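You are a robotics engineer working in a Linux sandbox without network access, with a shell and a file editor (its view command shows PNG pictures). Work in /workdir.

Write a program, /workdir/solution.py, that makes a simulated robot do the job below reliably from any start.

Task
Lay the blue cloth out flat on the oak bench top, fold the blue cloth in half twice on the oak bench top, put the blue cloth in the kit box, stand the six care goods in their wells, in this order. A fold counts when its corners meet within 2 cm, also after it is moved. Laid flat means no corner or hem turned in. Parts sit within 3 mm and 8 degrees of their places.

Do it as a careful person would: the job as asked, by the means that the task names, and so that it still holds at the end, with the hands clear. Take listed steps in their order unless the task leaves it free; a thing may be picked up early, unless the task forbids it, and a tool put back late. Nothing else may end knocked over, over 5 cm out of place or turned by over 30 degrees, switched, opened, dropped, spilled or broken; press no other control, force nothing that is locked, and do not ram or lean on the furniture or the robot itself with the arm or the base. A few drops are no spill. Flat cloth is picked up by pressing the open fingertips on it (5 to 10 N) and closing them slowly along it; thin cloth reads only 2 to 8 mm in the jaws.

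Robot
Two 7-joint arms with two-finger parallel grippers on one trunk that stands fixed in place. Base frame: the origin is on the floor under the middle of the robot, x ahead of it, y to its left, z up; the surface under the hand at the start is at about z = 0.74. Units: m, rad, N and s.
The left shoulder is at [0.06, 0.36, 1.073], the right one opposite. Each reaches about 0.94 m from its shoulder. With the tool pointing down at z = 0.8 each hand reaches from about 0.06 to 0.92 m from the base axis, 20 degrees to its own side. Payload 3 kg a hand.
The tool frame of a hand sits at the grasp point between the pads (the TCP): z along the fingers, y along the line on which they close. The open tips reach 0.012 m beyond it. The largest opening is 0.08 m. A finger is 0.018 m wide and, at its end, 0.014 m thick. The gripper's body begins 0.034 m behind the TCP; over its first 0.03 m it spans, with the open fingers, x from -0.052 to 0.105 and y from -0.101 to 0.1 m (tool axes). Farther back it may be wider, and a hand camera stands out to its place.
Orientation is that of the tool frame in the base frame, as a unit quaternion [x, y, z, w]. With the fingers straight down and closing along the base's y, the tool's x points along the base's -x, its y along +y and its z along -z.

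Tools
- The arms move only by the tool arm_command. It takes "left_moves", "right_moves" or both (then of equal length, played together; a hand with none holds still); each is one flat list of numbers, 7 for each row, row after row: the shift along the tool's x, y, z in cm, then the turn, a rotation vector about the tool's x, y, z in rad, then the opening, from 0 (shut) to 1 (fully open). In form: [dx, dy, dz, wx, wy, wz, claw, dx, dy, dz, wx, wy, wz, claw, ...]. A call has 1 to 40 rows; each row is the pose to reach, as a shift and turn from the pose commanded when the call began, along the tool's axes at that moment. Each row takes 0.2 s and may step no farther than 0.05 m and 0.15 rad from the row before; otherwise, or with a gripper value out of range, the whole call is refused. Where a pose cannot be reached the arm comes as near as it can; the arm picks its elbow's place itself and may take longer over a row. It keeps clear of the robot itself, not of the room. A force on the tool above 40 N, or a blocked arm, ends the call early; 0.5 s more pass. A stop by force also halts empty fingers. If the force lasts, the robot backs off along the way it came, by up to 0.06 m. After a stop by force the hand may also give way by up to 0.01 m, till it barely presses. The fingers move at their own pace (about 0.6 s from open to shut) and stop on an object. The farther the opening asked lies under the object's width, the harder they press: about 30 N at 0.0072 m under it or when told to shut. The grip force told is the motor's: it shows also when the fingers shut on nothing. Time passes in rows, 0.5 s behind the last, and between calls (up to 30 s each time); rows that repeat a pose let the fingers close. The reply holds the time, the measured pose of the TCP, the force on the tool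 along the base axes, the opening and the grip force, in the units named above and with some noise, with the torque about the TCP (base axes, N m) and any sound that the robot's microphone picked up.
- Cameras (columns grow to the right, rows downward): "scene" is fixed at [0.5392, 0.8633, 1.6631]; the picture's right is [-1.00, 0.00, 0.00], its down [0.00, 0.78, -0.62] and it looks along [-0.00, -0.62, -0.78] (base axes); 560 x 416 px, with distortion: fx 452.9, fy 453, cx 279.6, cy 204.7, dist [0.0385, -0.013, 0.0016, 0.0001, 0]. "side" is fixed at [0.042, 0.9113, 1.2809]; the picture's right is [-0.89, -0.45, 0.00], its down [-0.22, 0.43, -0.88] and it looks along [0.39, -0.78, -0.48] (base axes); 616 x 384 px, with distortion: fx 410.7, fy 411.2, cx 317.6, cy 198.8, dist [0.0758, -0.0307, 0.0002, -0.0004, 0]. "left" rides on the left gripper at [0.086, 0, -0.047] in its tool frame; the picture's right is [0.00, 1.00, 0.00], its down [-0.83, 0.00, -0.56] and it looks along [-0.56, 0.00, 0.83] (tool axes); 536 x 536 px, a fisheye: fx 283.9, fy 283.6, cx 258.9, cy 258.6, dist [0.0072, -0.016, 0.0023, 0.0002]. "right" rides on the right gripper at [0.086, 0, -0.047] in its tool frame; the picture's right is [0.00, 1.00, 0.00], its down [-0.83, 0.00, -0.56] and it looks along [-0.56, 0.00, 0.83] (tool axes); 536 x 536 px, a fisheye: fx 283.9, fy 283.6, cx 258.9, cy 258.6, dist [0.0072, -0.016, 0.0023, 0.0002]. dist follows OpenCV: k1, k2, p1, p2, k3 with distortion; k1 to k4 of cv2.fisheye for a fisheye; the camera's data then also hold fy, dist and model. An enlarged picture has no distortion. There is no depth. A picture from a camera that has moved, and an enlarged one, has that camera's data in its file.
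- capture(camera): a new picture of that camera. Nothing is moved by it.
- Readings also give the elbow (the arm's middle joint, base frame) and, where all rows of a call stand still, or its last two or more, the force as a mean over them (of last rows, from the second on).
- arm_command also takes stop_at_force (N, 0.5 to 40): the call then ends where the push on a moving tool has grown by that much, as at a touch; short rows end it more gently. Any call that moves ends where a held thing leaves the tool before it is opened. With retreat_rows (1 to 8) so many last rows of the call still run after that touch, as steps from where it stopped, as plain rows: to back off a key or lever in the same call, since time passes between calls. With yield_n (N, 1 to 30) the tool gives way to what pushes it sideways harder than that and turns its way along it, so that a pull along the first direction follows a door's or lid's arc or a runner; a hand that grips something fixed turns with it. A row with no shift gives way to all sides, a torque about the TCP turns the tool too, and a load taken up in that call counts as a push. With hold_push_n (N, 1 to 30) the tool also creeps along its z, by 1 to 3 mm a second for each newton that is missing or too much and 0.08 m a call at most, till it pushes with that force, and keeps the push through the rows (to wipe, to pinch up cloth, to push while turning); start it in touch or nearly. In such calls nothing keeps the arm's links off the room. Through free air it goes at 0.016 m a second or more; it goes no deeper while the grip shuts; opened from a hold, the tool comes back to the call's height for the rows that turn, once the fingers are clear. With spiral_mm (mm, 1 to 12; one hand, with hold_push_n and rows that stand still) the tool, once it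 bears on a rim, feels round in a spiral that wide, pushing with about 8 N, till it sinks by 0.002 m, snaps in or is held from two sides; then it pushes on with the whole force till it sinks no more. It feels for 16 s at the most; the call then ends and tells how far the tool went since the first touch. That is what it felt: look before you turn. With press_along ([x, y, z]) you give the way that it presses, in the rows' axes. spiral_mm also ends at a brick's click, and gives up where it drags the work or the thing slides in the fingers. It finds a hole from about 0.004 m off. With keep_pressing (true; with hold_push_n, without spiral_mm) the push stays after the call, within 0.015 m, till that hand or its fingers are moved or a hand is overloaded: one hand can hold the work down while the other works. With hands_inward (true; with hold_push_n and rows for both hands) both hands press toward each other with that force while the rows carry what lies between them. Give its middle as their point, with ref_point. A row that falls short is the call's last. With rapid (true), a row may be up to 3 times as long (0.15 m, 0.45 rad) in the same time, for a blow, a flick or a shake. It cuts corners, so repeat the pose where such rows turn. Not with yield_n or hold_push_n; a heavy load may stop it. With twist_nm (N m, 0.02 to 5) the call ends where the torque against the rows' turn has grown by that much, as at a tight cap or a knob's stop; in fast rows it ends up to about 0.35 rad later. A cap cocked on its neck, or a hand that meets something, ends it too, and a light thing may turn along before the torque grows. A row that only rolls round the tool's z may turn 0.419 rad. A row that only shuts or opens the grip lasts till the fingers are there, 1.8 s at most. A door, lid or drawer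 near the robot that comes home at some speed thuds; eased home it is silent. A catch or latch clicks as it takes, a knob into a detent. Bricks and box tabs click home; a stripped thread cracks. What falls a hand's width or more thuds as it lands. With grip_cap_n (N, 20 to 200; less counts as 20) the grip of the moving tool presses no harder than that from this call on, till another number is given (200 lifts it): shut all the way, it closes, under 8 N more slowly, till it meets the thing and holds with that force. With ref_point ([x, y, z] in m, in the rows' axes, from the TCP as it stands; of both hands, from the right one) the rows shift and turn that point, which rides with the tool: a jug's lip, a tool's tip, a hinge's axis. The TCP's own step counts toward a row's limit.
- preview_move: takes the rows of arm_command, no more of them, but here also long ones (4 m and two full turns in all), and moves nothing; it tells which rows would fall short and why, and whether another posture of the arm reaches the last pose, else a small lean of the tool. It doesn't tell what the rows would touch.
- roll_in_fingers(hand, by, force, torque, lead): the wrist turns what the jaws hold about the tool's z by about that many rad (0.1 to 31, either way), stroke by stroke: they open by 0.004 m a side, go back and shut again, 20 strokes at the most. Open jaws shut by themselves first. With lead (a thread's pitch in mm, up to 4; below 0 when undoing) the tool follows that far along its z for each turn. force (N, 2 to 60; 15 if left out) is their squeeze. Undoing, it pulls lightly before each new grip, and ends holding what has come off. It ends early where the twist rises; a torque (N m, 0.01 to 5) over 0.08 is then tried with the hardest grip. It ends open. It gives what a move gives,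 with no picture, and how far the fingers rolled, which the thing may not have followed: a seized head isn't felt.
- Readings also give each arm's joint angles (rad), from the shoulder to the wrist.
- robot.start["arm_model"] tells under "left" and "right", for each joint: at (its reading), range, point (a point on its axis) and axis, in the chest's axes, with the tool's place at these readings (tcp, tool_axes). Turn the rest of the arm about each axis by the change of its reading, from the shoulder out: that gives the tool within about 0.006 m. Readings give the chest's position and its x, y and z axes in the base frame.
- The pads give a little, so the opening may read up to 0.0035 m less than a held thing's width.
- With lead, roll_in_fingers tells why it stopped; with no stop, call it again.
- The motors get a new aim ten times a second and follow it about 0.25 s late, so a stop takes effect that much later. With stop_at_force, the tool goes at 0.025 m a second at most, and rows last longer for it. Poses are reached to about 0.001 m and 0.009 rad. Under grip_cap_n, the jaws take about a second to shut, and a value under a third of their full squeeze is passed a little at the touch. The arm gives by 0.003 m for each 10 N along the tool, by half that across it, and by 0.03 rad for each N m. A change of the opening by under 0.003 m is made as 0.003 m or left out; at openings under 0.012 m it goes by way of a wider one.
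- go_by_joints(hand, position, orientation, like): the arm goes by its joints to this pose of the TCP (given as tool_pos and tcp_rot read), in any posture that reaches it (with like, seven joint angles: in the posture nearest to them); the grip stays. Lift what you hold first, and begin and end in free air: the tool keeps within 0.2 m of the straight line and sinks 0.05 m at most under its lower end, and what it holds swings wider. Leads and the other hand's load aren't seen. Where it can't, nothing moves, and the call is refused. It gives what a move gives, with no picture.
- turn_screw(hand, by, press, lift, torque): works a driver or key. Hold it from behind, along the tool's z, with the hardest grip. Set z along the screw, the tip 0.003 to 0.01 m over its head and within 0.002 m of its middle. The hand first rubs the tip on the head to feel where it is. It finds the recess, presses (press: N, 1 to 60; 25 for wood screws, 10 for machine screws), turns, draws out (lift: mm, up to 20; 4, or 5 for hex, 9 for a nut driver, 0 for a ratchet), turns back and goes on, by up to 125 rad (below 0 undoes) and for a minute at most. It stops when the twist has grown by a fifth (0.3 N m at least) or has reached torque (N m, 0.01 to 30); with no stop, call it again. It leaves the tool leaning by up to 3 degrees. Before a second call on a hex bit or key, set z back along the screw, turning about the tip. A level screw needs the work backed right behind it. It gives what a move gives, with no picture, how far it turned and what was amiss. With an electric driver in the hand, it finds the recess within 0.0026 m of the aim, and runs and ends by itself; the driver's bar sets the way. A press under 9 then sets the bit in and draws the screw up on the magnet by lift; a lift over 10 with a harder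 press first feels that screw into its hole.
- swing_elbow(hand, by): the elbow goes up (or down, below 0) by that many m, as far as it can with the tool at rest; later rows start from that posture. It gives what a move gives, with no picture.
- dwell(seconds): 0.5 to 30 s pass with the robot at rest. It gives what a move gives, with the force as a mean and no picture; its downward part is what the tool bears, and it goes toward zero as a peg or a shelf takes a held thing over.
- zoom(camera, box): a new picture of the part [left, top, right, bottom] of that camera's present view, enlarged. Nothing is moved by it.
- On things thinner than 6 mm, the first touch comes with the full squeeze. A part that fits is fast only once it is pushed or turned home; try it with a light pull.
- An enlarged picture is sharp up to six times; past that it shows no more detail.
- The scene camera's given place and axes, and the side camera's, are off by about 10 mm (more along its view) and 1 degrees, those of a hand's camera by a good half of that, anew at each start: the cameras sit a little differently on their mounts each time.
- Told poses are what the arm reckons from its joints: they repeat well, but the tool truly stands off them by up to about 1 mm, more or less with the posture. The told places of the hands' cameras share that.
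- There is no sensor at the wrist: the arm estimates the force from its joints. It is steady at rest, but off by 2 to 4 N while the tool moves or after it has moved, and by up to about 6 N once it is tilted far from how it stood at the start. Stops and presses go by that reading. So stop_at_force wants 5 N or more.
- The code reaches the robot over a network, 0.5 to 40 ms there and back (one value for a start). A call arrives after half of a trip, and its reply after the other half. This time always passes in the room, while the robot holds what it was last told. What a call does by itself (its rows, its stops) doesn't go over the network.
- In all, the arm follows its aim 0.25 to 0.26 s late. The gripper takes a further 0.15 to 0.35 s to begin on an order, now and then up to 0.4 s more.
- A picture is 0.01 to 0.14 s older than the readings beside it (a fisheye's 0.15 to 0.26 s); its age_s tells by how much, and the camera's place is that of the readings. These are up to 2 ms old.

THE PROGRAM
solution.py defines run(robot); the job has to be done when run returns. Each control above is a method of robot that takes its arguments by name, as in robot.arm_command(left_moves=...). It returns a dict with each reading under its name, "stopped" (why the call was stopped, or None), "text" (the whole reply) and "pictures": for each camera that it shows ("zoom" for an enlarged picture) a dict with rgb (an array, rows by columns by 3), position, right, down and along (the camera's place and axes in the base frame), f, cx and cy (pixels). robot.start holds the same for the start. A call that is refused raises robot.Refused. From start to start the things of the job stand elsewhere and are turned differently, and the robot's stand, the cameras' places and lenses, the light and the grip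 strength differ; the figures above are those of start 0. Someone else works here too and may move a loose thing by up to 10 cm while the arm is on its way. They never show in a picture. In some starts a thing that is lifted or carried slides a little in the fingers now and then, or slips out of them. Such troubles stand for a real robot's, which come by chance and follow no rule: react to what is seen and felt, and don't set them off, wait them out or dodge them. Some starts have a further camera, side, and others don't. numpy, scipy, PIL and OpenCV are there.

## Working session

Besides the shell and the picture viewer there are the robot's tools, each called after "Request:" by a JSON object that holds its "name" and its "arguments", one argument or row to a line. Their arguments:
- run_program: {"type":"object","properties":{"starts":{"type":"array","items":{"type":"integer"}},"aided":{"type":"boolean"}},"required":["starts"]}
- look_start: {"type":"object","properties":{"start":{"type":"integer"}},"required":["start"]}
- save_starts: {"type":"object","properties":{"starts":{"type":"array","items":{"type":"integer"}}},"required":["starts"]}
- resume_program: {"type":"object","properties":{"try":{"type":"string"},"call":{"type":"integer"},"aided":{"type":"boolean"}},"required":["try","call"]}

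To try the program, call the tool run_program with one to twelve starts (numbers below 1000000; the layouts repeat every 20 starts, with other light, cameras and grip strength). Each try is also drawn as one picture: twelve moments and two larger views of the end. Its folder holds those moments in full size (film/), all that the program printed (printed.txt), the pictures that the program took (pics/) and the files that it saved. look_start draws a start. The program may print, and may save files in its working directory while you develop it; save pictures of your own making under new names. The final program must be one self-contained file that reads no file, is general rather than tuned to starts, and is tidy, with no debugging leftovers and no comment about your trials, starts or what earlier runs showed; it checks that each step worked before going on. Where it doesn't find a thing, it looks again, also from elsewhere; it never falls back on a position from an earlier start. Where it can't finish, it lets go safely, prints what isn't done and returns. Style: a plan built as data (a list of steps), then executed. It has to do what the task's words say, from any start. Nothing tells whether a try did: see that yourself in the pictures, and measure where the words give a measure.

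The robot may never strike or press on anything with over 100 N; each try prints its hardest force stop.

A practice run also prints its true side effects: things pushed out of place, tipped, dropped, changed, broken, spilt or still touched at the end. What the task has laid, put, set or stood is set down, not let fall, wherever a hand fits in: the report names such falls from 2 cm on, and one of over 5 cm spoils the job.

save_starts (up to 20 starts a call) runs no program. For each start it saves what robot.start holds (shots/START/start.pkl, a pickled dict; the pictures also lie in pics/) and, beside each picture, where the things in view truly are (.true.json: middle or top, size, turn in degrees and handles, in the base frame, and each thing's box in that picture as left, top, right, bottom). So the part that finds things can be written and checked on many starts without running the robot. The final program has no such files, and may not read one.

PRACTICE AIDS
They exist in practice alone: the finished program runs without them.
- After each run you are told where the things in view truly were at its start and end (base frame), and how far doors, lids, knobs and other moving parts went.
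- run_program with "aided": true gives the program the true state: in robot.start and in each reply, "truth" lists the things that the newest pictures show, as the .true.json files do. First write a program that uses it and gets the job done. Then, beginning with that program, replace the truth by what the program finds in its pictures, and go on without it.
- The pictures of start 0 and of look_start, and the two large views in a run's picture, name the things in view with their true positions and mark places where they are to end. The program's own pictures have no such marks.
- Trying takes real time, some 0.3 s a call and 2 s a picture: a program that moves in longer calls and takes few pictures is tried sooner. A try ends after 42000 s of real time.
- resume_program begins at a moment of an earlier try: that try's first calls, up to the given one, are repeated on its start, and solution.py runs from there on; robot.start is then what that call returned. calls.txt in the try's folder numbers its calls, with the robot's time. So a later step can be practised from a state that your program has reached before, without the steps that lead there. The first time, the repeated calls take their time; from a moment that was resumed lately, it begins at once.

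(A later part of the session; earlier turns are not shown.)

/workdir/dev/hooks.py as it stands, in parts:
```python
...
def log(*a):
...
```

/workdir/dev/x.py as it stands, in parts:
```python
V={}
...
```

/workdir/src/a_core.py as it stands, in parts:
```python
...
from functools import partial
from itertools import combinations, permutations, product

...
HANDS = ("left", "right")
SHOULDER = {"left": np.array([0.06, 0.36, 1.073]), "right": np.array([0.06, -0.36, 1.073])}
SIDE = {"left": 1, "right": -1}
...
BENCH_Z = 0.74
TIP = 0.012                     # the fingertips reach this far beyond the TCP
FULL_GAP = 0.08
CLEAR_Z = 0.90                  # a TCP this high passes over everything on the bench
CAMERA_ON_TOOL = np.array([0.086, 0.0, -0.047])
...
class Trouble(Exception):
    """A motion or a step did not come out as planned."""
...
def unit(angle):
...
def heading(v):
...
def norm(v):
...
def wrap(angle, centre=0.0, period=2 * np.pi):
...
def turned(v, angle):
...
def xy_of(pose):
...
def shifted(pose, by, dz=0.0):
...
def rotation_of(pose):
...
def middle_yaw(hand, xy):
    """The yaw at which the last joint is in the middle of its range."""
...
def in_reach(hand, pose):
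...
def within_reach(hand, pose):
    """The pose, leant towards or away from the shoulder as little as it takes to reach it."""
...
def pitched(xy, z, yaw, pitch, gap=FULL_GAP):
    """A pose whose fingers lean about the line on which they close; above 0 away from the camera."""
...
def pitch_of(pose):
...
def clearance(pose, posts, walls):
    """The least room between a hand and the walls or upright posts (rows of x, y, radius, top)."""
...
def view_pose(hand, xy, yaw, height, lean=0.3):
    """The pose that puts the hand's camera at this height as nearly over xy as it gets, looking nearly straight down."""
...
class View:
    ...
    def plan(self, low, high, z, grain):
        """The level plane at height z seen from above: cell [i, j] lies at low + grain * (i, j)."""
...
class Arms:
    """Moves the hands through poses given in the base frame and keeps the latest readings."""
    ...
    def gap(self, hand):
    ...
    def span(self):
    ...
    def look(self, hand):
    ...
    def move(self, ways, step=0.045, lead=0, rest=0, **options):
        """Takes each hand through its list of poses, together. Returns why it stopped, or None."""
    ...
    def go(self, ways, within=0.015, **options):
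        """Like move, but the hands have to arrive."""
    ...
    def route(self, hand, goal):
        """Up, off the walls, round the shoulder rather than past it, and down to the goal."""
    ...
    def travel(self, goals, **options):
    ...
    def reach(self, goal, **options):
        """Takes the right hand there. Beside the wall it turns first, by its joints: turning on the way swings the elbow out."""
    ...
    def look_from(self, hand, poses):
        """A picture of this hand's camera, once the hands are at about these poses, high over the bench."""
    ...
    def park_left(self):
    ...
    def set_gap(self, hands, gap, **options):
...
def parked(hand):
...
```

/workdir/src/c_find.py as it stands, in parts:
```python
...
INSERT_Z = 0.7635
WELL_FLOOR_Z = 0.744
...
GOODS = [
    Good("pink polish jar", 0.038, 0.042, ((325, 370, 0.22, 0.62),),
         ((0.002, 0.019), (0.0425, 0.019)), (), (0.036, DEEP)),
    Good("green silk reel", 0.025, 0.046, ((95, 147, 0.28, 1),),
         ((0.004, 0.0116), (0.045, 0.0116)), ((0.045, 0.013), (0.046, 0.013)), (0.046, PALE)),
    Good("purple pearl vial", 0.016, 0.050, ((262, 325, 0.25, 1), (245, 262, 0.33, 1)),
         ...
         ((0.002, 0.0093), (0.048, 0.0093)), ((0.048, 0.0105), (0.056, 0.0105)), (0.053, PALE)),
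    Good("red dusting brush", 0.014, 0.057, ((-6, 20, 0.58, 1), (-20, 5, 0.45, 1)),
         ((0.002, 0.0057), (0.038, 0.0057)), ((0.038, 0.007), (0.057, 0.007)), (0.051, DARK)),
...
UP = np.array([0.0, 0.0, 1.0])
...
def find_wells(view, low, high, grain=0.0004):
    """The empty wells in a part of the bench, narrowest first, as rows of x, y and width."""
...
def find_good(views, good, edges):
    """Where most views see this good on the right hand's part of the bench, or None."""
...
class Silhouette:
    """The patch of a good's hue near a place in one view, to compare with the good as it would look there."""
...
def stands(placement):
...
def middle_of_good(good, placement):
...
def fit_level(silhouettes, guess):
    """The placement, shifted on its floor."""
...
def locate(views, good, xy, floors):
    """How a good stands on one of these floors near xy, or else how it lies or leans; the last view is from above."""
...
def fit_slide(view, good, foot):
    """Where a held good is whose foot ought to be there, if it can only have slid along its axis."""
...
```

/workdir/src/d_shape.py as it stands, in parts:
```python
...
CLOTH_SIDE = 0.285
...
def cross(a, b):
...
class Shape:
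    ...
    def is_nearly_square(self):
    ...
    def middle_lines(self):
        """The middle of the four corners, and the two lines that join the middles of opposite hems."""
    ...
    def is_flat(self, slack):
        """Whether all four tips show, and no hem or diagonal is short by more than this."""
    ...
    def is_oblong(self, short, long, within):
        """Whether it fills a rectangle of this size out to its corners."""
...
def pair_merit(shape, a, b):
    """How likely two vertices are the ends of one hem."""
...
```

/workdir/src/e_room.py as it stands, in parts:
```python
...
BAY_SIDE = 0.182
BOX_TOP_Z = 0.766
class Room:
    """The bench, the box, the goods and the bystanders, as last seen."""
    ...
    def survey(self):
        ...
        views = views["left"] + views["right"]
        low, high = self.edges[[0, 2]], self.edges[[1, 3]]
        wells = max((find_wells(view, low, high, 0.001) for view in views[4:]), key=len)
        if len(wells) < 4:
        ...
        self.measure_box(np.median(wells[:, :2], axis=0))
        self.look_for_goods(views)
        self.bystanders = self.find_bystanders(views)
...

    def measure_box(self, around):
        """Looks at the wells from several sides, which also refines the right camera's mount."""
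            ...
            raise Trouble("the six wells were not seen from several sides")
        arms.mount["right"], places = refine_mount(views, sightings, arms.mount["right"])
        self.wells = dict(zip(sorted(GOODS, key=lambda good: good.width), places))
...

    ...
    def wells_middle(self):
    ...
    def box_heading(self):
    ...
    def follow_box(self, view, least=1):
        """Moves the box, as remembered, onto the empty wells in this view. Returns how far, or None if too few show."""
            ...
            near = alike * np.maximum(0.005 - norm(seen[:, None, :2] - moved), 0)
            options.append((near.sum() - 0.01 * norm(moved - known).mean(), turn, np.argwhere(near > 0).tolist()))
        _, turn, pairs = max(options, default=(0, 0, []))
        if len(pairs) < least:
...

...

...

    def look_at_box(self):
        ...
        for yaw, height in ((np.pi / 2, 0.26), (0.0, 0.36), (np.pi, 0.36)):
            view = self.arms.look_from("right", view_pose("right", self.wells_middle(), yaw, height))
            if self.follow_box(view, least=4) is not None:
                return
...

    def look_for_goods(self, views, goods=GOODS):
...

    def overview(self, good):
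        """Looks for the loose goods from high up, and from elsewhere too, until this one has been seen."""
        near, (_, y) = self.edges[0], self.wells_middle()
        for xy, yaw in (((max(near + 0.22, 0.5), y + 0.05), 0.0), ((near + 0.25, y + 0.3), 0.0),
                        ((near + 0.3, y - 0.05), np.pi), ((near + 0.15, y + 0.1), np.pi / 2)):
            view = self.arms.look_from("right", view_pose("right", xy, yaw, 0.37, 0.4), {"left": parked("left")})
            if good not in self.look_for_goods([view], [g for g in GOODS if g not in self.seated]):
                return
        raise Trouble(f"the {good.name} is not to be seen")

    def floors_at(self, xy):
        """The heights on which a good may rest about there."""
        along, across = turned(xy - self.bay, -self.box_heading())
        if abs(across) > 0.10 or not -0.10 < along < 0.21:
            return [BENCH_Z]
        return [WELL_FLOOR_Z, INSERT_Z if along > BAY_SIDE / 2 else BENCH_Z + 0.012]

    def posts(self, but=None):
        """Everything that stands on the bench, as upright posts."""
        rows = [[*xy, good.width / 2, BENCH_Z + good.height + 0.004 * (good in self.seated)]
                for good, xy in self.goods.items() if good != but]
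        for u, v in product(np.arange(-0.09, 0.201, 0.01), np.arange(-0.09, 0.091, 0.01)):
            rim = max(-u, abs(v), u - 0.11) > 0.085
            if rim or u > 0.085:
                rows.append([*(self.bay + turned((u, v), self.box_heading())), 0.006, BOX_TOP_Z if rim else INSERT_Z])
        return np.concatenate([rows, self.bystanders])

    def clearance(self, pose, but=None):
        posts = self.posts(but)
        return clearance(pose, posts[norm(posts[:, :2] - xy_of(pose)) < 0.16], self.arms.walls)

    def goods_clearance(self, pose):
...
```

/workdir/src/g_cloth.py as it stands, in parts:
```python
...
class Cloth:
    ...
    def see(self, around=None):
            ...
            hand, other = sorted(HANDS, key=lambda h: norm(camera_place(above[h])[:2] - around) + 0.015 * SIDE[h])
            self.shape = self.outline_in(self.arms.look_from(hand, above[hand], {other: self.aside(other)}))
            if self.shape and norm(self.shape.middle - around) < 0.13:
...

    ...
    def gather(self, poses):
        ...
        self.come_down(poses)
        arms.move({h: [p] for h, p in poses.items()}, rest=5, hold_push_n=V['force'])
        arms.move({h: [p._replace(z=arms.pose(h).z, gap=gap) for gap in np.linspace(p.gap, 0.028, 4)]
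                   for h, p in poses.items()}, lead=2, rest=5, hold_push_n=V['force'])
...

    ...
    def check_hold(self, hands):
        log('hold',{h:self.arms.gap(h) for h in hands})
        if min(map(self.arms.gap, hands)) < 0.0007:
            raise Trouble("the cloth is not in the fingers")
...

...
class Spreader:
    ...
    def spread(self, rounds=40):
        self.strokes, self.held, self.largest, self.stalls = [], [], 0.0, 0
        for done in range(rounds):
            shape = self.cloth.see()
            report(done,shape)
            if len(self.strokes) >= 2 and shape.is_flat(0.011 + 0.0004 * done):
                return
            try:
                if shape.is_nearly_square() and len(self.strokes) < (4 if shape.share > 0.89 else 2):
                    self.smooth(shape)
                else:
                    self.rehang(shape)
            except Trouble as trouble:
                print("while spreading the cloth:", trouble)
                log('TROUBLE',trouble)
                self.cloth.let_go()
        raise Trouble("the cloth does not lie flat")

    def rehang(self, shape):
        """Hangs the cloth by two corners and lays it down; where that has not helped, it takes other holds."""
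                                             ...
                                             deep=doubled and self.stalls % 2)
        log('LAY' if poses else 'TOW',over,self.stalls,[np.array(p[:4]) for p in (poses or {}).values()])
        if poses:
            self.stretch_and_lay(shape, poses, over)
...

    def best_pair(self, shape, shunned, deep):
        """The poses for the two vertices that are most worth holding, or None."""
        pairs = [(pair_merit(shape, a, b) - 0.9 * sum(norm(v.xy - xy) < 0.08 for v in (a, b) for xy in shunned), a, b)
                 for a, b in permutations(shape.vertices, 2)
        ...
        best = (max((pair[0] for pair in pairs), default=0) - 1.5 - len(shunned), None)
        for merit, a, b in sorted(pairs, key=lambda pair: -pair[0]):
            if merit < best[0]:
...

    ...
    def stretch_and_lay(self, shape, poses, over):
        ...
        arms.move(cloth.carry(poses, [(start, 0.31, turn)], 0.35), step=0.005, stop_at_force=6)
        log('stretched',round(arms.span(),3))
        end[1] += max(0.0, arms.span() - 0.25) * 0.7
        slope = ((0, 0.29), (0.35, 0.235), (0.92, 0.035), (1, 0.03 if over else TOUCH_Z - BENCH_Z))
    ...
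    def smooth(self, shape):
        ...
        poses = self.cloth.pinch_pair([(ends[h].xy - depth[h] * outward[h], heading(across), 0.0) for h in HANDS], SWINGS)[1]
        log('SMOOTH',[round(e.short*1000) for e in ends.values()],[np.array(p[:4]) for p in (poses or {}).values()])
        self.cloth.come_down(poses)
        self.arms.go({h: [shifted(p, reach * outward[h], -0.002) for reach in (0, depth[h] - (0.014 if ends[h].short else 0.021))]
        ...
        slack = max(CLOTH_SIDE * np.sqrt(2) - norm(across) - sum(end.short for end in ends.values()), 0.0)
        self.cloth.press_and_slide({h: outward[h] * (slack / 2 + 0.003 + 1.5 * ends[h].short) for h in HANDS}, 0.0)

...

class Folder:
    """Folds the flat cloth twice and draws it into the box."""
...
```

View /workdir/v/s.png

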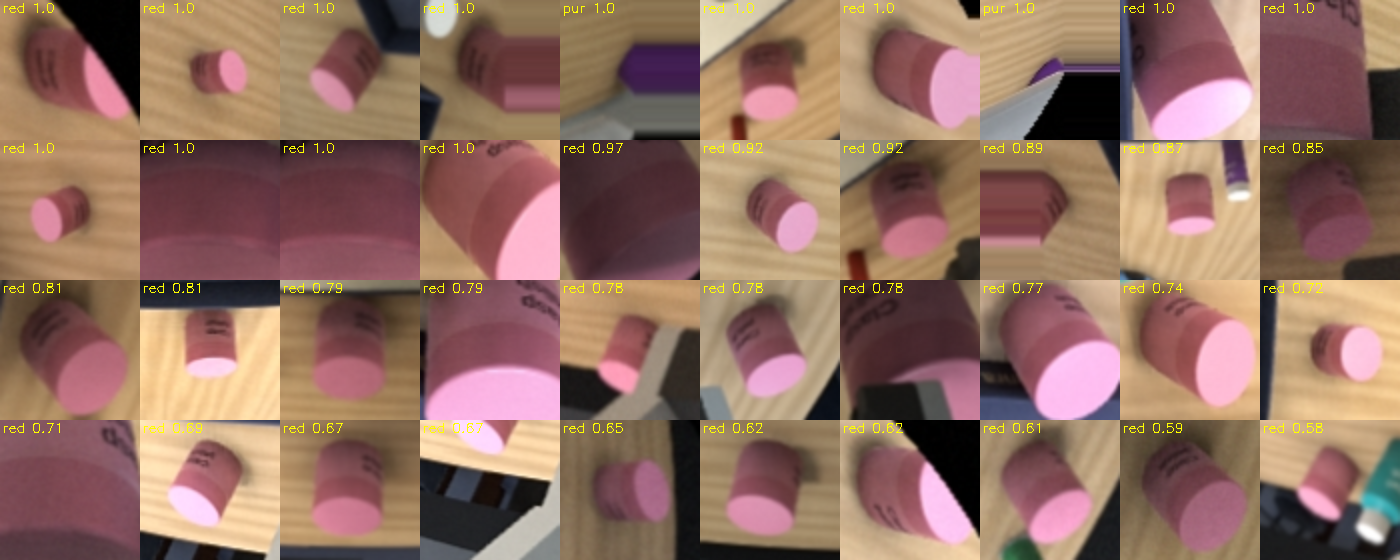

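```bash
cd /workdir && python3 - <<'E'
def sub(f,a,b):
    s=open(f).read(); assert s.count(a)==1,(f,s.count(a),a[:60]); open(f,'w').write(s.replace(a,b))
def between(f,a,b,new):
    s=open(f).read(); i=s.index(a); j=s.index(b,i) if b else len(s); open(f,'w').write(s[:i]+new+s[j:])
sub('src/c_find.py','(-20, 5, 0.45, 1)','(-20, -6, 0.64, 1)')
R='src/e_room.py'
between(R,'''        low, high = self.edges[[0, 2]], self.edges[[1, 3]]
        wells = max(''','''        self.look_for_goods(views)''','''        self.measure_box(self.find_box(views[4:]))
''')
between(R,'    def measure_box','        arms.mount["right"], places','''    def look_down(self, xy, yaw, height, lean=0.3):
        """A picture of the right hand's camera from over this place."""
        self.arms.reach(view_pose("right", xy, yaw, height, lean), within=0.06, rest=1)
        return self.arms.look("right")

    def find_box(self, views):
        """Roughly where the wells are, in these views or else in closer ones."""
        closer = (self.look_down((self.edges[0] + x, y), 0.0, 0.27) for y in (-0.4, -0.2, 0.0) for x in (0.2, 0.35))
        for view in chain(views, closer):
            wells = find_wells(view, self.edges[[0, 2]], self.edges[[1, 3]], 0.001)
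            if len(wells) >= 4:
                return np.median(wells[:, :2], axis=0)
        raise Trouble("the wells are not in view")

    def measure_box(self, around):
        """Looks at the wells from several sides, which also refines the right camera's mount."""
        arms, views, sightings = self.arms, [], []
        arms.park_left()
        for yaw, back in ((np.pi, 0.0), (np.pi / 2, 0.0), (0.0, 0.0), (0.0, 0.07), (np.pi / 4, 0.02), (2.3, 0.04)):
            arms.reach(pitched(around - back * unit(yaw), 0.91, yaw, 0), within=0.06, rest=1)
            view = arms.look("right")
            wells = find_wells(view, around - 0.22, around + 0.22)
            if len(wells) == len(GOODS):
                around = wells[:, :2].mean(0)
                views.append(view)
                sightings.append(wells)
            if len(views) == 4:
                break
        if len(views) < 3:
            raise Trouble("the six wells were not seen from several sides")
''')
sub(R,'''            options.append((near.sum() - 0.01 * norm(moved - known).mean(), turn, np.argwhere(near > 0).tolist()))
''','''            change = 0.01 * norm(moved - known).mean() + 0.005 * abs(turn)
            options.append((near.sum() - change, turn, np.argwhere(near > 0).tolist()))
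''')
sub(R,'''            view = self.arms.look_from("right", view_pose("right", self.wells_middle(), yaw, height))
            if self.follow_box(view, least=4) is not None:''','''            if self.follow_box(self.look_down(self.wells_middle(), yaw, height), least=4) is not None:''')
between(R,'    def overview','    def posts','''    def overview(self, good):
        """Looks for the loose goods from high up, and from elsewhere too, until this one has been seen."""
        near, (_, y) = self.edges[0], self.wells_middle()
        last = self.goods.get(good, self.bay)
        self.arms.park_left()
        for xy, yaw, height in (((max(near + 0.22, 0.5), y + 0.05), 0.0, 0.37), ((near + 0.25, y + 0.3), 0.0, 0.37),
                                (last - [0.08, 0], 0.0, 0.26), ((near + 0.15, y + 0.1), np.pi / 2, 0.37),
                                (last + [0, 0.08], np.pi / 2, 0.26), ((near + 0.3, y - 0.05), np.pi, 0.37)):
            view = self.look_down(xy, yaw, height, 0.4)
            if good not in self.look_for_goods([view], [g for g in GOODS if g not in self.seated]):
                return
        raise Trouble(f"the {good.name} is not to be seen")

    def floors_at(self, xy):
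        """The heights on which a good may rest about there."""
        along, across = turned(xy - self.bay, -self.box_heading())
        if abs(across) > 0.125 or not -0.125 < along < 0.235:
            return [BENCH_Z]
        if abs(across) > 0.095 or not -0.095 < along < 0.205:
            return [BENCH_Z, BENCH_Z + 0.001]
        return [WELL_FLOOR_Z, INSERT_Z] if along > BAY_SIDE / 2 else [BENCH_Z + 0.005, BENCH_Z + 0.012]

    def floor_under(self, good, point):
        """The height down to which the fingers may go at this point on the axis of a fallen good."""
        posts = self.posts(but=good)
        tops = posts[(norm(posts[:, :2] - point[:2]) < 0.015) & (posts[:, 3] < point[2] + 0.004), 3]
        seen = point[2] - good.width / 2 + 0.002
        raised = len(self.floors_at(point[:2])) > 1 and seen > tops.max(initial=BENCH_Z) + 0.005
        return seen if raised else tops.max(initial=BENCH_Z)

''')
sub('src/a_core.py','from itertools import combinations, permutations, product','from itertools import chain, permutations, product')
E
grep -n "combinations" src/*.py; cat > src/f_goods.py <<'E'

# ---------------------------------------------------------------- handling the goods

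HOVER_Z = 0.88
GENTLY = 0.025                  # m a row, with a good in the fingers
PITCHES = (0, -0.1, -0.2, -0.32, -0.45, -0.56, 0.15, 0.3, 0.45, 0.56)
YAWS = np.arange(-2.5, 2.51, 0.2)       # from the middle of the wrist's range

# span: of the good between the fingers; height: of the TCP over the floor; across: from the yaw to a lying good's axis
Hold = namedtuple("Hold", "good span height pitch across", defaults=(None,))


def standing_holds(good):
    """On the body, yet high enough for the fingertips to clear the box."""
    return [Hold(good, good.width, max(0.035, good.height - 0.030) + 0.007 * abs(pitch), pitch) for pitch in PITCHES]


def lying_holds(good):
    """By the sides, or by the ends."""
    return [Hold(good, good.height if quarter % 2 else good.width, max(good.width / 2, 0.0145) + 0.004 * abs(pitch),
                 pitch, quarter * np.pi / 2)
            for quarter, pitch in product(range(4), (0, -0.2, 0.2, -0.4, 0.35, -0.55, -0.7))]


def raising_holds(good):
    """A slanting hold on a lying good, and the same hold once the good stands: the hand leans as far as it can."""
    height = min(good.width / 2 + 0.009, 0.025)
    lying = np.arctan2(0.034, 0.052) + np.arcsin((height - 0.0015) / np.hypot(0.034, 0.052))
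    upright = np.pi / 2 - lying - 0.05
    from_foot = max(0.105 * np.sin(upright) - 0.034 * np.cos(upright) + 0.003, 0.035)
    return Hold(good, good.width, height, -lying, 0.0), Hold(good, good.width, from_foot, upright)


def pose_for(hold, xy, floor, yaw):
    yaw = wrap(yaw, middle_yaw("right", xy))
    return pitched(xy, floor + hold.height, yaw, hold.pitch, min(hold.span + 0.016, FULL_GAP))


def comes_down_to(pose):
    return in_reach("right", pose) and in_reach("right", pose._replace(z=CLEAR_Z))


class Goods:
    """Picks the care goods up with the right hand and sets them down again."""

    def __init__(self, arms, room):
        self.arms, self.room = arms, room
        self.hold = None            # how the last good was gripped
        self.missed = []            # the poses in which a grip has failed since then

    def misses_like(self, pose):
        return sum(norm(np.subtract(pose, other)[:6] * [12, 12, 0, 0.5, 1, 1]) < 0.17 for other in self.missed)

    def best_pose(self, options, xy, floor):
        """Of these holds and yaws at xy, the roomiest and plainest: its pose, the hold and the room."""
        middle, posts = middle_yaw("right", xy), self.room.posts(but=options[0][0].good)
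        posts = posts[(norm(posts[:, :2] - xy) < 0.16) & (np.abs(posts[:, 3] - floor) > 0.001)]
        rated = []
        for hold, yaw in options:
            pose = pose_for(hold, xy, floor, yaw)
            if comes_down_to(pose):
                free = clearance(pose, posts, self.arms.walls)
                cost = (0.012 * abs(hold.pitch) + 0.001 * abs(pose.yaw - middle + 0.6) + 0.2 * hold.span
                        + 0.004 * self.misses_like(pose))
                rated.append((min(free, 0.012) - cost - (free < 0.001), pose, hold, free))
        if not rated:
            raise Trouble(f"no pose reaches the {options[0][0].good.name}")
        return max(rated, key=lambda option: option[0])[1:]

    def any_yaw(self, holds, xy, floor):
        return self.best_pose(list(product(holds, middle_yaw("right", xy) + YAWS)), xy, floor)

    def sight_pose(self, pose):
        """A hovering pose, as the given one is turned, with the camera as nearly over it as can be."""
        hover = pose._replace(z=HOVER_Z)
        ahead = 0.13 * np.tan(max(pitch_of(pose) - 0.1, 0.0))
        offset = rotation_of(hover).apply(CAMERA_ON_TOOL)[:2] + ahead * unit(pose.yaw)
        for share in (1.0, 0.7, 0.4):
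            moved = shifted(hover, -share * offset)
            if in_reach("right", moved) and clearance(moved, self.room.bystanders, self.arms.walls) > 0.015:
                return moved
        return hover

    def find(self, good):
        """Looks at the good from close by, aslant and from above, and tells how it stands or lies."""
        arms, room = self.arms, self.room
        for _ in range(3):
            room.overview(good)
            pose, *_ = self.any_yaw(standing_holds(good), room.goods[good], max(room.floors_at(room.goods[good])))
            arms.reach(pose._replace(z=CLEAR_Z), rest=1)
            aslant = arms.look("right")
            unseen = room.look_for_goods([aslant], [good])
            xy = room.goods[good]
            if not unseen and norm(xy - xy_of(pose)) < 0.03:
                arms.go({"right": [self.sight_pose(shifted(pose, xy - xy_of(pose)))]}, rest=1)
                placement = locate([aslant, arms.look("right")], good, xy, room.floors_at(xy))
                if placement.fit > 0.3:
                    room.goods[good] = middle_of_good(good, placement)[:2]
                    return placement
            self.missed.append(pose)
        raise Trouble(f"the {good.name} was not where it had been seen")

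    def hover_over(self, good, placement, pose):
        """Brings the open fingers just over the good; returns the pose, moved to where the good is seen from there."""
        arms = self.arms
        ends = placement.foot[2] + np.array([0, good.height]) * placement.axis[2]
        over = pose._replace(z=ends.max() + good.width / 2 * norm(placement.axis[:2]) + TIP + 0.014)
        if abs(pose.yaw - arms.pose("right").yaw) > 0.6:
            arms.reach(over, rest=1)
        else:
            arms.go({"right": arms.route("right", over)[1:]}, rest=1)
        seen = fit_level([Silhouette(arms.look("right"), good, middle_of_good(good, placement))], placement)
        along, across = turned((seen.foot - placement.foot)[:2], -pose.yaw)
        sure = 1.0 if stands(placement) else 0.5
        if seen.fit < 0.6 * sure * placement.fit or np.hypot(along * sure, across) > 0.01:
            raise Trouble(f"the {good.name} was not where it had been seen")
        return shifted(pose, turned((0.7 * along * sure ** 2, 0.7 * across), pose.yaw))

    def grip(self, placement, pose, hold):
        arms = self.arms
        self.missed.append(pose)
        pose = self.hover_over(hold.good, placement, pose)
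        if stands(placement):
            arms.go({"right": [pose]}, step=0.012, rest=1)
        elif self.lower(pose, arms.pose("right").z) > max(0.006, 0.4 * hold.good.width):
            raise Trouble(f"the fingers do not fit round the {hold.good.name}")
        else:
            arms.move({"right": [pose._replace(z=max(pose.z, arms.pose("right").z + 0.002))]})
        arms.set_gap(["right"], 0.0)
        self.hold = hold
        self.check_hold()
        self.missed = []
        arms.go({"right": [arms.pose("right")._replace(z=CLEAR_Z)]}, step=GENTLY)
        self.check_hold()

    def pick(self, good, placement):
        """Picks the good up as it stands or lies; one that leans, by its sides and nearer its upper end."""
        middle, slope = middle_of_good(good, placement), placement.axis[2]
        if stands(placement):
            pose, hold, free = self.any_yaw(standing_holds(good), middle[:2], placement.foot[2])
        else:
            point = middle + 0.3 * good.height * slope * placement.axis
            options = [(hold, heading(placement.axis) - hold.across) for hold in lying_holds(good)
                       if abs(slope) < 0.2 or hold.span == good.width]
            pose, hold, free = self.best_pose(options, point[:2], self.room.floor_under(good, point))
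        if free < (0.001 if stands(placement) else -0.004):
            raise Trouble(f"there is no room round the {good.name}")
        self.grip(placement, pose, hold)

    def is_holding(self):
        arms = self.arms
        return self.hold and arms.asked_gap["right"] == 0 and -0.007 < arms.gap("right") - self.hold.span < 0.004

    def check_hold(self):
        if not self.is_holding():
            raise Trouble(f"the {self.hold.good.name} is not in the fingers")

    def lower(self, pose, from_z):
        """Lowers the hand towards the pose until something touches; returns how high above the pose that was."""
        arms = self.arms
        arms.go({"right": [pose._replace(z=from_z)]}, step=GENTLY, rest=1)
        arms.go({"right": [pose._replace(z=from_z)]})
        arms.move({"right": [pose._replace(z=pose.z - 0.001)]}, step=0.0025, rest=1, stop_at_force=6)
        return arms.pose("right").z - pose.z

    def release(self):
        arms, hold = self.arms, self.hold
        pose = arms.pose("right")._replace(gap=min(hold.span + 0.016, FULL_GAP))
        if self.room.clearance(pose, but=hold.good) < 0.003:
            pose = pose._replace(gap=hold.span + 0.009)
        arms.set_gap(["right"], pose.gap)
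        arms.go({"right": [pose._replace(z=pose.z + 0.04)]}, step=0.015)
        arms.go({"right": [pose._replace(z=CLEAR_Z)]})
        self.room.goods[hold.good] = xy_of(pose)

    def set_down(self, pose):
        """Carries the held good there, lowers it onto the bench and lets go."""
        pose = pose._replace(z=pose.z - 0.002, gap=0.0)
        self.arms.reach(pose._replace(z=CLEAR_Z), step=GENTLY)
        self.check_hold()
        if self.lower(pose, pose.z + 0.04) > 0.03:
            self.lower(pose, self.arms.pose("right").z + 0.002)
        self.check_hold()
        self.release()

    def set_aside(self):
        """Sets the held good down beside the box, out of the cloth's way."""
        room = self.room
        spots = np.array(list(product(np.arange(room.edges[0] + 0.05, room.edges[1] - 0.12, 0.01),
                                      np.arange(room.edges[2] + 0.13, room.bay[1] + 0.02, 0.01))))
        xy = self.freest(spots[norm(spots - room.bay) > 0.15])
        self.set_down(self.any_yaw([self.hold], xy, BENCH_Z)[0])

    def freest(self, spots):
        """Of these spots, one in easy reach and with room round it."""
        room = self.room
        spots = spots[np.abs(norm(spots - SHOULDER["right"][:2]) - 0.55) < 0.19]
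        if not len(spots):
            raise Trouble("there is no free spot in reach")
        posts = room.posts(but=self.hold.good)
        free = (norm(spots[:, None] - posts[:, :2]) - posts[:, 2] + 0.04 * (posts[:, 3] <= BOX_TOP_Z)).min(1)
        return spots[np.argmax(np.minimum(free, 0.10) + 0.3 * np.minimum(spots[:, 0] - room.edges[0], 0.10)
                               + 0.1 * np.minimum(norm(spots - room.bay), 0.22)
                               - 0.02 * norm(spots - room.wells[self.hold.good]))]

    def open_spot(self):
        """A free spot where the cloth is worked, and the heading from the shoulder to it."""
        xy = self.freest(self.room.work + np.array(list(product(np.arange(-0.06, 0.16, 0.03), (-0.06, 0, 0.06)))))
        return xy, heading(xy - SHOULDER["right"][:2])

    def raise_up(self, good, placement):
        """Stands a fallen good up; if it does not lie right for that, only lays it down so that it does."""
        lying, upright = raising_holds(good)
        xy = (placement.foot + upright.height * placement.axis)[:2]
        pose = pose_for(lying, xy, BENCH_Z, heading(placement.axis))
        outward = unit(heading(xy - SHOULDER["right"][:2]))
        if (len(self.room.floors_at(xy)) == 1 and placement.axis[:2] @ outward < -0.5 and comes_down_to(pose)
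                and self.room.clearance(pose, but=good) > 0.001 and self.misses_like(pose) < 2):
            self.grip(placement, pose, lying)
            self.hold = upright
            xy, way = self.open_spot()
            options = [(upright, way + turn) for turn in (0, -0.4, 0.4, -0.8, 0.8, -1.2, 1.2)]
        else:
            self.pick(good, placement)
            xy, way = self.open_spot()
            options = [(self.hold, way + np.pi + turn - self.hold.across) for turn in (-0.3, -0.6, 0.3, 0.6)]
        self.set_down(self.best_pose(options, xy, BENCH_Z)[0])

    def aim_at_well(self, good):
        """Looks at the well and at the good in the fingers; returns the pose that seats the good."""
        arms, room = self.arms, self.room
        for attempt in range(4):
            pose = self.any_yaw([self.hold], room.wells[good], WELL_FLOOR_Z)[0]._replace(gap=0.0)
            arms.reach(self.sight_pose(pose)._replace(z=CLEAR_Z + 0.08 * (attempt % 2)), step=GENTLY, rest=1)
            self.check_hold()
            view, foot = arms.look("right"), arms.pose("right")[:3] - self.hold.height * UP
            moved, held = room.follow_box(view), fit_slide(view, good, foot)
            if held.fit < 0.55:
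                raise Trouble(f"the {good.name} has shifted in the fingers")
            if moved is not None and moved < 0.01 and attempt % 2 == 0:
                return shifted(pose, room.wells[good] - xy_of(pose), max(foot[2] - held.foot[2] - 0.003, 0.0))
        raise Trouble(f"the well of the {good.name} is not to be seen")

    def seat(self, good):
        """Stands the held good in its well, feeling for it if the foot meets the rim."""
        arms = self.arms
        pose = self.aim_at_well(good)
        if self.room.clearance(pose._replace(gap=good.width + 0.009), but=good) < 0.0005:
            raise Trouble(f"there is no room round the well of the {good.name}")
        arms.go({"right": [pose._replace(z=CLEAR_Z)]}, step=GENTLY)
        bottom = pose.z - 0.001
        self.lower(pose._replace(z=bottom), bottom + INSERT_Z - WELL_FLOOR_Z + 0.026)
        for attempt in range(5):
            self.check_hold()
            here = arms.pose("right")
            if here.z - bottom < 0.009:
                self.release()
                self.room.seated.add(good)
                return
            if here.z - bottom < 0.024 and attempt % 2 == 0:
                down = rotation_of(here).inv().apply(-UP)
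                arms.move({"right": [here]}, rest=1, hold_push_n=10, spiral_mm=4, press_along=[float(v) for v in down])
            else:
                self.lower(here._replace(z=bottom), here.z + 0.002)
        raise Trouble(f"the {good.name} did not go into its well")

    def clear_away(self, good):
        """Sets the good aside if it is in the cloth's way."""
        room = self.room
        if good not in room.goods or self.hold and self.hold.good == good:
            room.overview(good)
        if room.in_cloths_way(room.goods[good]):
            self.pick(good, self.find(good))
            self.set_aside()

    def stand_in_well(self, good):
        room = self.room
        for _ in range(5):
            if good in room.seated:
                return
            placement = self.find(good)
            if not stands(placement):
                self.raise_up(good, placement)
            elif norm(room.goods[good] - room.wells[good]) < 0.007 and placement.foot[2] < INSERT_Z - 0.008:
                room.seated.add(good)
            else:
                self.pick(good, placement)
                return self.seat(good)
        raise Trouble(f"the {good.name} does not stay upright")

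    def check_all(self):
        """Looks into the box once more, from two sides: no well may be empty and no good elsewhere."""
        room = self.room
        middle = room.wells_middle()
        views = [room.look_down(middle + [shift, 0], 0.0, 0.28) for shift in (0.03, -0.11)]
        empty = [find_wells(view, middle - 0.12, middle + 0.12)[:, :2] for view in views]
        for good, well in room.wells.items():
            xy = find_good(views, good, room.edges)
            if all((norm(wells - well) < 0.006).any() for wells in empty) or xy is not None and norm(xy - well) > 0.04:
                room.seated.discard(good)
        if len(room.seated) < len(GOODS):
            raise Trouble("not every good stands in its well")

    def let_go(self):
        """Rises, and sets what the fingers hold down on the bench: beside the box, else wherever the hand is."""
        arms = self.arms
        if arms.asked_gap["right"] == 0 and arms.pose("right").z < 0.81 and self.missed:
            arms.set_gap(["right"], self.missed[-1].gap)
        arms.move({"right": [arms.pose("right")._replace(z=max(arms.pose("right").z, CLEAR_Z))]}, step=GENTLY)
        for put_down in (self.set_aside, self.set_down_here):
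            if self.hold and arms.asked_gap["right"] == 0 and arms.gap("right") > 0.005:
                with suppress(Trouble):
                    put_down()

    def set_down_here(self):
        self.lower(self.arms.pose("right")._replace(z=BENCH_Z + self.hold.height), CLEAR_Z)
        self.release()
E
python3 - <<'E'
def sub(f,a,b):
    s=open(f).read(); assert s.count(a)==1,(f,s.count(a),a[:60]); open(f,'w').write(s.replace(a,b))
def between(f,a,b,new):
    s=open(f).read(); i=s.index(a); j=s.index(b,i) if b else len(s); open(f,'w').write(s[:i]+new+s[j:])
G='/workdir/src/g_cloth.py'
sub(G,"self.arms.look_from(hand, above[hand], {other: self.aside(other)})","self.arms.look_from(hand, {other: self.aside(other), hand: above[hand]})")
sub(G,"rest=5, hold_push_n=V['force'])\n        arms.move","rest=5, hold_push_n=20)\n        arms.move")
sub(G,"V['force']","20")
sub(G,"        log('hold',{h:self.arms.gap(h) for h in hands})\n","")
between(G,"        for done in range(rounds):","    def rehang",'''        for done in range(rounds):
            try:
                shape = self.cloth.see()
                if len(self.strokes) >= 2 and shape.is_flat(0.011 + 0.0004 * min(done, 15)):
                    return
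                if shape.is_nearly_square() and len(self.strokes) < (4 if shape.share > 0.89 else 2):
                    self.smooth(shape)
                else:
                    self.rehang(shape)
            except Trouble as trouble:
                print("while spreading the cloth:", trouble)
                self.cloth.let_go()
        raise Trouble("the cloth does not lie flat")

''')
sub(G,"        log('LAY' if poses else 'TOW',over,self.stalls,[np.array(p[:4]) for p in (poses or {}).values()])\n","")
between(G,"        pairs = [(pair_merit","        for merit, a, b",'''        dislike = 0.9 + 0.25 * max(self.stalls - 1, 0)
        pairs = [(pair_merit(shape, a, b) - dislike * sum(norm(v.xy - xy) < 0.08 for v in (a, b) for xy in shunned), a, b)
                 for a, b in permutations(shape.vertices, 2)
                 if norm(a.xy - b.xy) > 0.13 and abs(wrap(heading(a.xy - b.xy) - np.pi / 2)) < (1.62 if shunned else 1.45)]
        best = (max((pair[0] for pair in pairs), default=0) - 1.5 - dislike * len(shunned), None)
''')
sub(G,"        log('stretched',round(arms.span(),3))\n","")
sub(G,"        log('SMOOTH',[round(e.short*1000) for e in ends.values()],[np.array(p[:4]) for p in (poses or {}).values()])\n","")
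sub(G,"self.cloth.press_and_slide({h: outward[h] * (slack / 2 + 0.003 + 1.5 * ends[h].short) for h in HANDS}, 0.0)",
      "self.cloth.press_and_slide({h: outward[h] * min(slack / 2 + 0.003 + 1.5 * ends[h].short, 0.045) for h in HANDS}, 0.0)")
between(G,"class Folder:",None,'''SCOOP_GAP = 0.034
SCOOP_DEPTH = 0.022             # of the finger that stands on the pack, from the pack's edge
TO_THE_RIGHT = np.array([0.0, -1.0])


def scoop_spot(shape, facing):
    """Where open fingers stand astride the pack's edge that faces this way, and that edge's own outward direction."""
    a, b = sorted((corner.xy for corner in shape.corners), key=lambda xy: xy @ facing)[2:]
    middle, way = (a + b) / 2, unit(wrap(heading(a - b) + np.pi / 2, heading(facing), np.pi))
    edge = shape.points[np.abs(cross(shape.points - middle, way)) < 0.01]
    return middle + way * (((edge - middle) @ way).max() - SCOOP_DEPTH + SCOOP_GAP / 2), way


class Folder:
    """Folds the flat cloth twice and draws it into the box."""

    def __init__(self, cloth):
        self.cloth, self.arms, self.room = cloth, cloth.arms, cloth.room

    def hang_and_lay(self, poses, lifts, turn, end, way, sweep, height):
        """Lifts the cloth by a fold until both halves hang, and lays them down together, the fold leading."""
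        arms, cloth = self.arms, self.cloth
        start = end - way * sweep
        arms.go(cloth.carry(poses, [*lifts, (start, 0.17, turn)]), step=0.025, rest=2)
        cloth.check_hold(poses)
        arms.go(cloth.carry(poses, [(start, height, turn), (end - 0.13 * way, 0.105, turn),
                                    (end - 0.015 * way, 0.03, turn), (end, 0.021, turn)]), step=0.025)

    def fold_first(self):
        """Pinches the middle line near both hems and lays the halves down towards the robot."""
        arms, cloth, work, way = self.arms, self.cloth, self.room.work, unit(np.pi)
        centre, lines = cloth.shape.middle_lines()
        line = max(lines, key=lambda line: abs(line[1]))
        line = line * np.sign(line[1]) * (1 - PINCH_GAP / norm(line))
        poses = cloth.pinch_pair([(centre + SIDE[h] * line / 2, heading(line), PINCH_GAP) for h in HANDS])[1]
        cloth.pinch(poses)
        self.hang_and_lay(poses, [(centre, 0.17, 0)], np.pi / 2 - heading(line), work + 0.085 * way, way, 0.26, 0.15)
        arms.set_gap(poses, 0.03)
        arms.go({h: [within_reach(h, shifted(arms.pose(h), way * 0.03, 0.02))] for h in poses}, step=0.02)
        cloth.rise(poses)
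        if not cloth.see(work).is_oblong(CLOTH_SIDE / 2, CLOTH_SIDE, 0.012):
            raise Trouble("the halves do not lie on each other")

    def lay_pack(self, poses, lifts, turn, sweep):
        """Lays what the left hand holds down beside the box, the fold towards it, and looks at it."""
        cloth, bay = self.cloth, self.room.bay
        end = np.array([bay[0], max(bay[1] + BAY_SIDE / 2 + 0.08, 0.0)])
        self.hang_and_lay(poses, lifts, turn, end, TO_THE_RIGHT, sweep, 0.16)
        self.arms.set_gap(poses, 0.02)
        cloth.rise(poses)
        if not cloth.see(end - 0.06 * TO_THE_RIGHT).is_oblong(CLOTH_SIDE / 2, CLOTH_SIDE / 2, 0.022):
            raise Trouble("the quarters do not lie on each other")

    def fold_second(self):
        """Gathers both plies at the middle of the oblong and lays its halves down together."""
        cloth = self.cloth
        centre, lines = cloth.shape.middle_lines()
        ridge = wrap(heading(min(lines, key=norm)), 0, np.pi)
        poses = cloth.pinch_one("left", centre, ridge, FULL_GAP)
        cloth.gather(poses)
        self.lay_pack(poses, [(centre, 0.17, 0)], -ridge, 0.29)

    def scoop(self, hand, pose, way):
        poses = {hand: shifted(pose, (0, 0), 0.004)}
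        self.cloth.pinch(poses, {hand: -way * SCOOP_GAP / 2}, force=6)
        return poses

    def neaten(self, turns=5):
        """Hangs the pack by its fold and lays it down the other way up, until its plies are in line."""
        cloth = self.cloth
        for done in range(turns):
            xy, way = scoop_spot(cloth.shape, TO_THE_RIGHT)
            pose = cloth.pinch_one("left", xy, heading(way) + np.pi / 2, SCOOP_GAP)["left"]
            yaw = wrap(pose.yaw + np.pi + heading(TO_THE_RIGHT) - heading(way), middle_yaw("left", xy))
            self.lay_pack(self.scoop("left", pose, way), [(xy - 0.05 * way, 0.10, 0), (xy - 0.10 * way, 0.17, 0)],
                          yaw - pose.yaw, 0.26)
            if cloth.shape.is_oblong(CLOTH_SIDE / 2, CLOTH_SIDE / 2, 0.006 + 0.0004 * done):
                return
        raise Trouble("the corners do not meet")

    def stow(self):
        """Scoops up the pack's fold with the right hand and draws the pack over the rim into the box."""
        arms, cloth, room = self.arms, self.cloth, self.room
        room.look_at_box()
        into = unit(room.box_heading())
        xy, way = scoop_spot(cloth.shape, into)
        turn = wrap(heading(into) - heading(way))
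        stations = [(xy + 0.015 * way, 0.055, 0)] + [
            (room.bay + into * along, height, turn)
            for along, height in ((-0.11, 0.067), (-0.02, 0.067), (0.045, 0.028), (0.062, 0.023))]
        options = [(min(room.goods_clearance(p) for p in cloth.carry({"right": pose}, stations)["right"]), cost, pose)
                   for cost, pose in cloth.pinch_poses("right", xy, heading(way) + np.pi / 2, SCOOP_GAP)]
        if not options:
            raise Trouble("the right hand cannot reach the pack")
        poses = self.scoop("right", min(options, key=lambda option: option[1] - 50 * min(option[0], 0.015))[2], way)
        arms.go(cloth.carry(poses, stations), step=0.02)
        arms.set_gap(poses, 0.024)
        cloth.rise(poses)
        room.look_at_box()
        self.check_stowed()

    def check_stowed(self):
        room = self.room
        shape = self.cloth.see(room.bay)
        if np.abs(turned(shape.points - room.bay, -room.box_heading())).max() > BAY_SIDE / 2:
            raise Trouble("the cloth is not inside the box")
        if not shape.is_oblong(CLOTH_SIDE / 2, CLOTH_SIDE / 2, 0.012):
            raise Trouble("the cloth has not stayed folded")
''')
E
cat > src/h_plan.py <<'E'


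# ---------------------------------------------------------------- the plan

# undo: how to let go after a failure; back: how many steps earlier to begin again; vital: later steps depend on it
Step = namedtuple("Step", "name action undo tries back vital", defaults=(3, 0, True))


def make_plan(arms):
    room = Room(arms)
    goods, cloth = Goods(arms, room), Cloth(arms, room)
    spreader, folder = Spreader(cloth), Folder(cloth)
    return [
        Step("look over the bench", room.survey, arms.part_hands),
        *[Step(f"get the {good.name} out of the cloth's way", partial(goods.clear_away, good), goods.let_go,
               tries=5, vital=False) for good in GOODS],
        Step("lay the cloth out flat", spreader.spread, cloth.let_go, tries=2),
        Step("fold the cloth in half", folder.fold_first, cloth.let_go, tries=6, back=1),
        Step("fold the cloth in half again", folder.fold_second, cloth.let_go, tries=6, back=2),
        Step("bring the cloth's corners together", folder.neaten, cloth.let_go, tries=6, back=3),
        Step("put the cloth in the kit box", folder.stow, cloth.let_go, tries=5, back=4),
        *[Step(f"stand the {good.name} in its well", partial(goods.stand_in_well, good), goods.let_go,
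               tries=5, vital=False) for good in GOODS],
        Step("have every good in its well", goods.check_all, goods.let_go, tries=4, back=len(GOODS), vital=False),
    ]


def execute(plan):
    """Takes the steps in their order, repeating those that fail. Returns the names of those not done."""
    failures, done, index = Counter(), set(), 0
    while index < len(plan):
        step = plan[index]
        try:
            step.action()
            done.add(index)
            index += 1
        except Trouble as trouble:
            print(f"could not {step.name}: {trouble}")
            with suppress(Trouble):
                step.undo()
            failures[index] += 1
            done -= set(range(index - step.back, index + 1)) if step.vital else {index}
            if failures[index] < step.tries:
                index -= step.back
            elif step.vital:
                break
            else:
                failures[index] = 0
                index += 1
    return [step.name for index, step in enumerate(plan) if index not in done]


def run(robot):
    arms = Arms(robot)
    left_undone = execute(make_plan(arms))
    with suppress(Trouble):
        arms.travel({hand: parked(hand) for hand in HANDS})
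    print("not done: " + "; ".join(left_undone) if left_undone else "the job is done")
E
cat mock.py mock2.py lint.py
```

```text
from off import *
from scipy.spatial.transform import Rotation as Rot
S.log=lambda *a:None; S.report=lambda *a:None; S.hang=lambda *a:None; S.V={'pair':1,'force':9}
class Robot:
    class Refused(Exception): pass
    def __init__(s):
        s.start={}; s.bad=[]; s.rows=0; s.near={}
        for h in S.HANDS:
            p=S.parked(h); s.start.update({h+'_tool_pos':list(p[:3]),h+'_tcp_rot':[0,1,0,0],h+'_opening':.08,h+'_force':[0,0,0],h+'_joint angles':[0]*7})
        s.st=dict(s.start)
    def arm_command(s,**k):
        H=[h for h in S.HANDS if h+'_moves' in k]; R={h:Rot.from_quat(s.st[h+'_tcp_rot']) for h in H}; p={h:np.array(s.st[h+'_tool_pos']) for h in H}
        r={h:np.array(k[h+'_moves']).reshape(-1,7) for h in H}
        for h in H:
            z=np.r_[np.zeros((1,7)),r[h]]; Q=Rot.from_rotvec(z[:,3:6]); assert len(r[h])<=40 and S.norm(np.diff(z[:,:3],axis=0)).max()<=5 and (Q[:-1].inv()*Q[1:]).magnitude().max()<=.15
        for i in range(1 if 'stop_at_force' in k else len(r[H[0]])):
            for h in H:
                q=r[h][i]
                s.st.update({h+'_tool_pos':list(p[h]+R[h].apply(q[:3]/100)),h+'_tcp_rot':(R[h]*Rot.from_rotvec(q[3:6])).as_quat().tolist(),h+'_opening':max(q[6]*.08,.002)})
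                s.arms.readings.update(s.st); P=s.arms.pose(h); w=S.norm(S.wrist_of(h,P))
                if not S.in_reach(h,P): s.bad.append((s.tag,h,np.round(P[:4],2).tolist(),round(w,3)))
            s.near[s.tag]=min(s.near.get(s.tag,1),S.room_between(*[S.arm_balls(h,s.arms.pose(h)) for h in S.HANDS]))
        return dict(s.st,stopped=None)
def rect(c,a,b,ang=0,cut=0):
    P=[(-a/2,-b/2),(a/2,-b/2)]+([(a/2,b/2-cut),(a/2-cut,b/2)] if cut else [(a/2,b/2)])+[(-a/2,b/2)]
    return S.Shape(S.turned(np.array(P),ang)+c)
def world(sid):
    T=true(sid); R=Robot(); a=S.Arms(R); R.arms=a; room=S.Room(a); b=np.array(T['oak bench top'].get('top',T['oak bench top'].get('centre'))[:2])
    room.edges=np.array([b[0]-.35,b[0]+.35,b[1]-.6,b[1]+.6]); a.walls=(room.edges[1]+.005,room.edges[2]-.005); a.look=lambda h:None
    room.bay=np.array([room.edges[0]+.263,room.edges[2]+.42]); room.wells={g:room.bay+[0,-.145] for g in S.GOODS}
    room.work=np.array([max(room.edges[0]+.04+.1425,.55),max(room.bay[1]+.091+.055+.1425,.08)])
    room.goods={g:np.array(T[g.name]['centre'][:2]) for g in S.GOODS if g.name in T}
    room.moved=[g for g,xy in room.goods.items() if room.in_cloths_way(xy)]
    for g in room.moved: del room.goods[g]
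    room.look_at_box=lambda:None
    return R,a,room
if __name__=='__main__':
  for sid in range(20):
    try: R,a,room=world(sid)
    except KeyError as e: print(sid,'no',e); continue
    C=S.Cloth(a,room); Sp=S.Spreader(C); F=S.Folder(C); w=room.work; nxt=[None]; C.outline_in=lambda v:nxt[0]
    mid=np.array([max(w[0],.6),w[1]+.02]); W=rect(w,.28,.28)
    ops=[('see',C.see,W),('sm1',lambda:(Sp.smooth(rect(w,.275,.275)),C.see()),W),('sm2',lambda:(Sp.smooth(rect(w,.275,.275,0,.02)),C.see()),W),('flip',lambda:(Sp.rehang(rect(w,.28,.28,0,.02)),C.see()),W),('lay',lambda:(Sp.rehang(rect(w,.22,.28,3.1,.04)),C.see()),W),
         ('lay2',lambda:(Sp.rehang(rect(w,.22,.28,3.1,.04)),C.see()),W),('towbox',lambda:(Sp.tow(rect(room.bay,.14,.14),0),C.see()),W),('towmid',lambda:(Sp.tow(rect(w,.14,.14),0),C.see()),W),
         ('f1',lambda:(setattr(C,'shape',rect(w,.283,.283,.05)),F.fold_first()),rect(mid,.144,.286,.6)),('f2',F.fold_second,rect(w+[.02,-.04],.146,.146,.6)),('stow',F.stow,rect(room.bay,.146,.146))]
    out=[]
    for tag,f,n in ops:
        R.tag=tag; nxt[0]=n
        try: f()
        except S.Trouble as e: out.append((tag,str(e)))
    worst={}
    for t,h,p,wd in R.bad: worst[t,h]=(p,wd)
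    print(sid,room.bay,w,len(room.moved),out,worst,{k:round(v,3) for k,v in R.near.items() if v<.028})
from mock import *
import traceback
S.found=lambda *a:None; rng=np.random.default_rng(0)
for sid in range(20):
    R,a,room=world(sid); T=true(sid); G=S.Goods(a,room); pos={g:S.Placement(S.at_height(T[g.name]['centre'][:2],.74),S.UP,.9) for g in S.GOODS}
    room.goods={g:p.foot[:2].copy() for g,p in pos.items()}
    order=sorted(S.GOODS,key=lambda g:g.width); W={g:room.bay+[(-.055,0,.055)[k%3],-.145+(-.025,.025)[k//3]] for k,g in enumerate(order)}; room.wells=W
    room.look_for_goods=lambda v,goods=None:[]; room.follow_box=lambda v,least=1:0.; S.Silhouette=lambda *a:None
    S.locate=lambda v,g,xy,f:pos[g]; S.fit_level=lambda s,p:p; S.fit_slide=lambda v,g,f:S.Placement(f,S.UP,.8)
    a.gap=lambda h:(G.hold.span if G.hold else .03) if a.asked_gap[h]==0 else a.asked_gap[h]
    cmd=R.arm_command
    def cmd2(**k): k.pop('stop_at_force',None); return cmd(**k)
    R.arm_command=cmd2; rel=G.release; n=[0]
    def release():
        p=a.pose('right'); h=G.hold; rel(); n[0]+=1
        if h.across is None: pos[h.good]=S.Placement(S.at_height(p[:2],.74),S.UP,.9)
        else: ax=S.at_height(S.unit(p.yaw+h.across),0); pos[h.good]=S.Placement(S.at_height(p[:2],.74+h.good.width/2)-ax*h.good.height/2,ax,.9)
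    G.release=release; out=[]
    for f in (G.clear_away,G.stand_in_well):
        for g in S.GOODS:
            R.tag=f.__name__[:3]+g.name[:3]
            if f==G.stand_in_well and rng.random()<.3: pos[g]=S.Placement(S.at_height(room.goods[g],.74+g.width/2),S.at_height(S.unit(rng.uniform(0,6.3)),0),.9); R.tag+='L'
            try: f(g)
            except S.Trouble as e: out.append((R.tag,str(e)))
    worst={}
    for t,h,p,wd in R.bad: worst[t,h]=(p,wd)
    print(sid,n[0],len(room.seated),out,worst,{k:round(v,3) for k,v in R.near.items() if v<.028},flush=True)
import dis,sys,types,builtins,importlib,re
m=importlib.import_module('solution'); src=open('solution.py').read()
def walk(c):
    for i in dis.get_instructions(c):
        if i.opname=='LOAD_GLOBAL' and not hasattr(m,i.argval) and not hasattr(builtins,i.argval): print('undefined',i.argval,c.co_name)
    for k in c.co_consts:
        if isinstance(k,types.CodeType): walk(k)
walk(compile(src,'s','exec'))
for obj,cls in(('arms','Arms'),('room','Room'),('cloth','Cloth'),('shape','Shape'),('goods','Goods'),('view','View'),('folder','Folder')):
    body=src[src.index(f'class {cls}'):]; body=body[:re.search(r'\n\n\n',body).start()]
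    for a in set(re.findall(rf'\b{obj}\.(\w+)',src))|set(re.findall(r'\bself\.(\w+)',body)):
        if not hasattr(getattr(m,cls),a) and not re.search(rf'self\.{a}\b[^\n]* = ',body) and a not in('items','values','update'): print('attr?',obj,a)
for n in re.findall(r'def (\w+)',src)+re.findall(r'^([A-Z_]+) =',src,re.M):
    if len(re.findall(rf'\b{n}\b',src))<2: print('unused',n)
```

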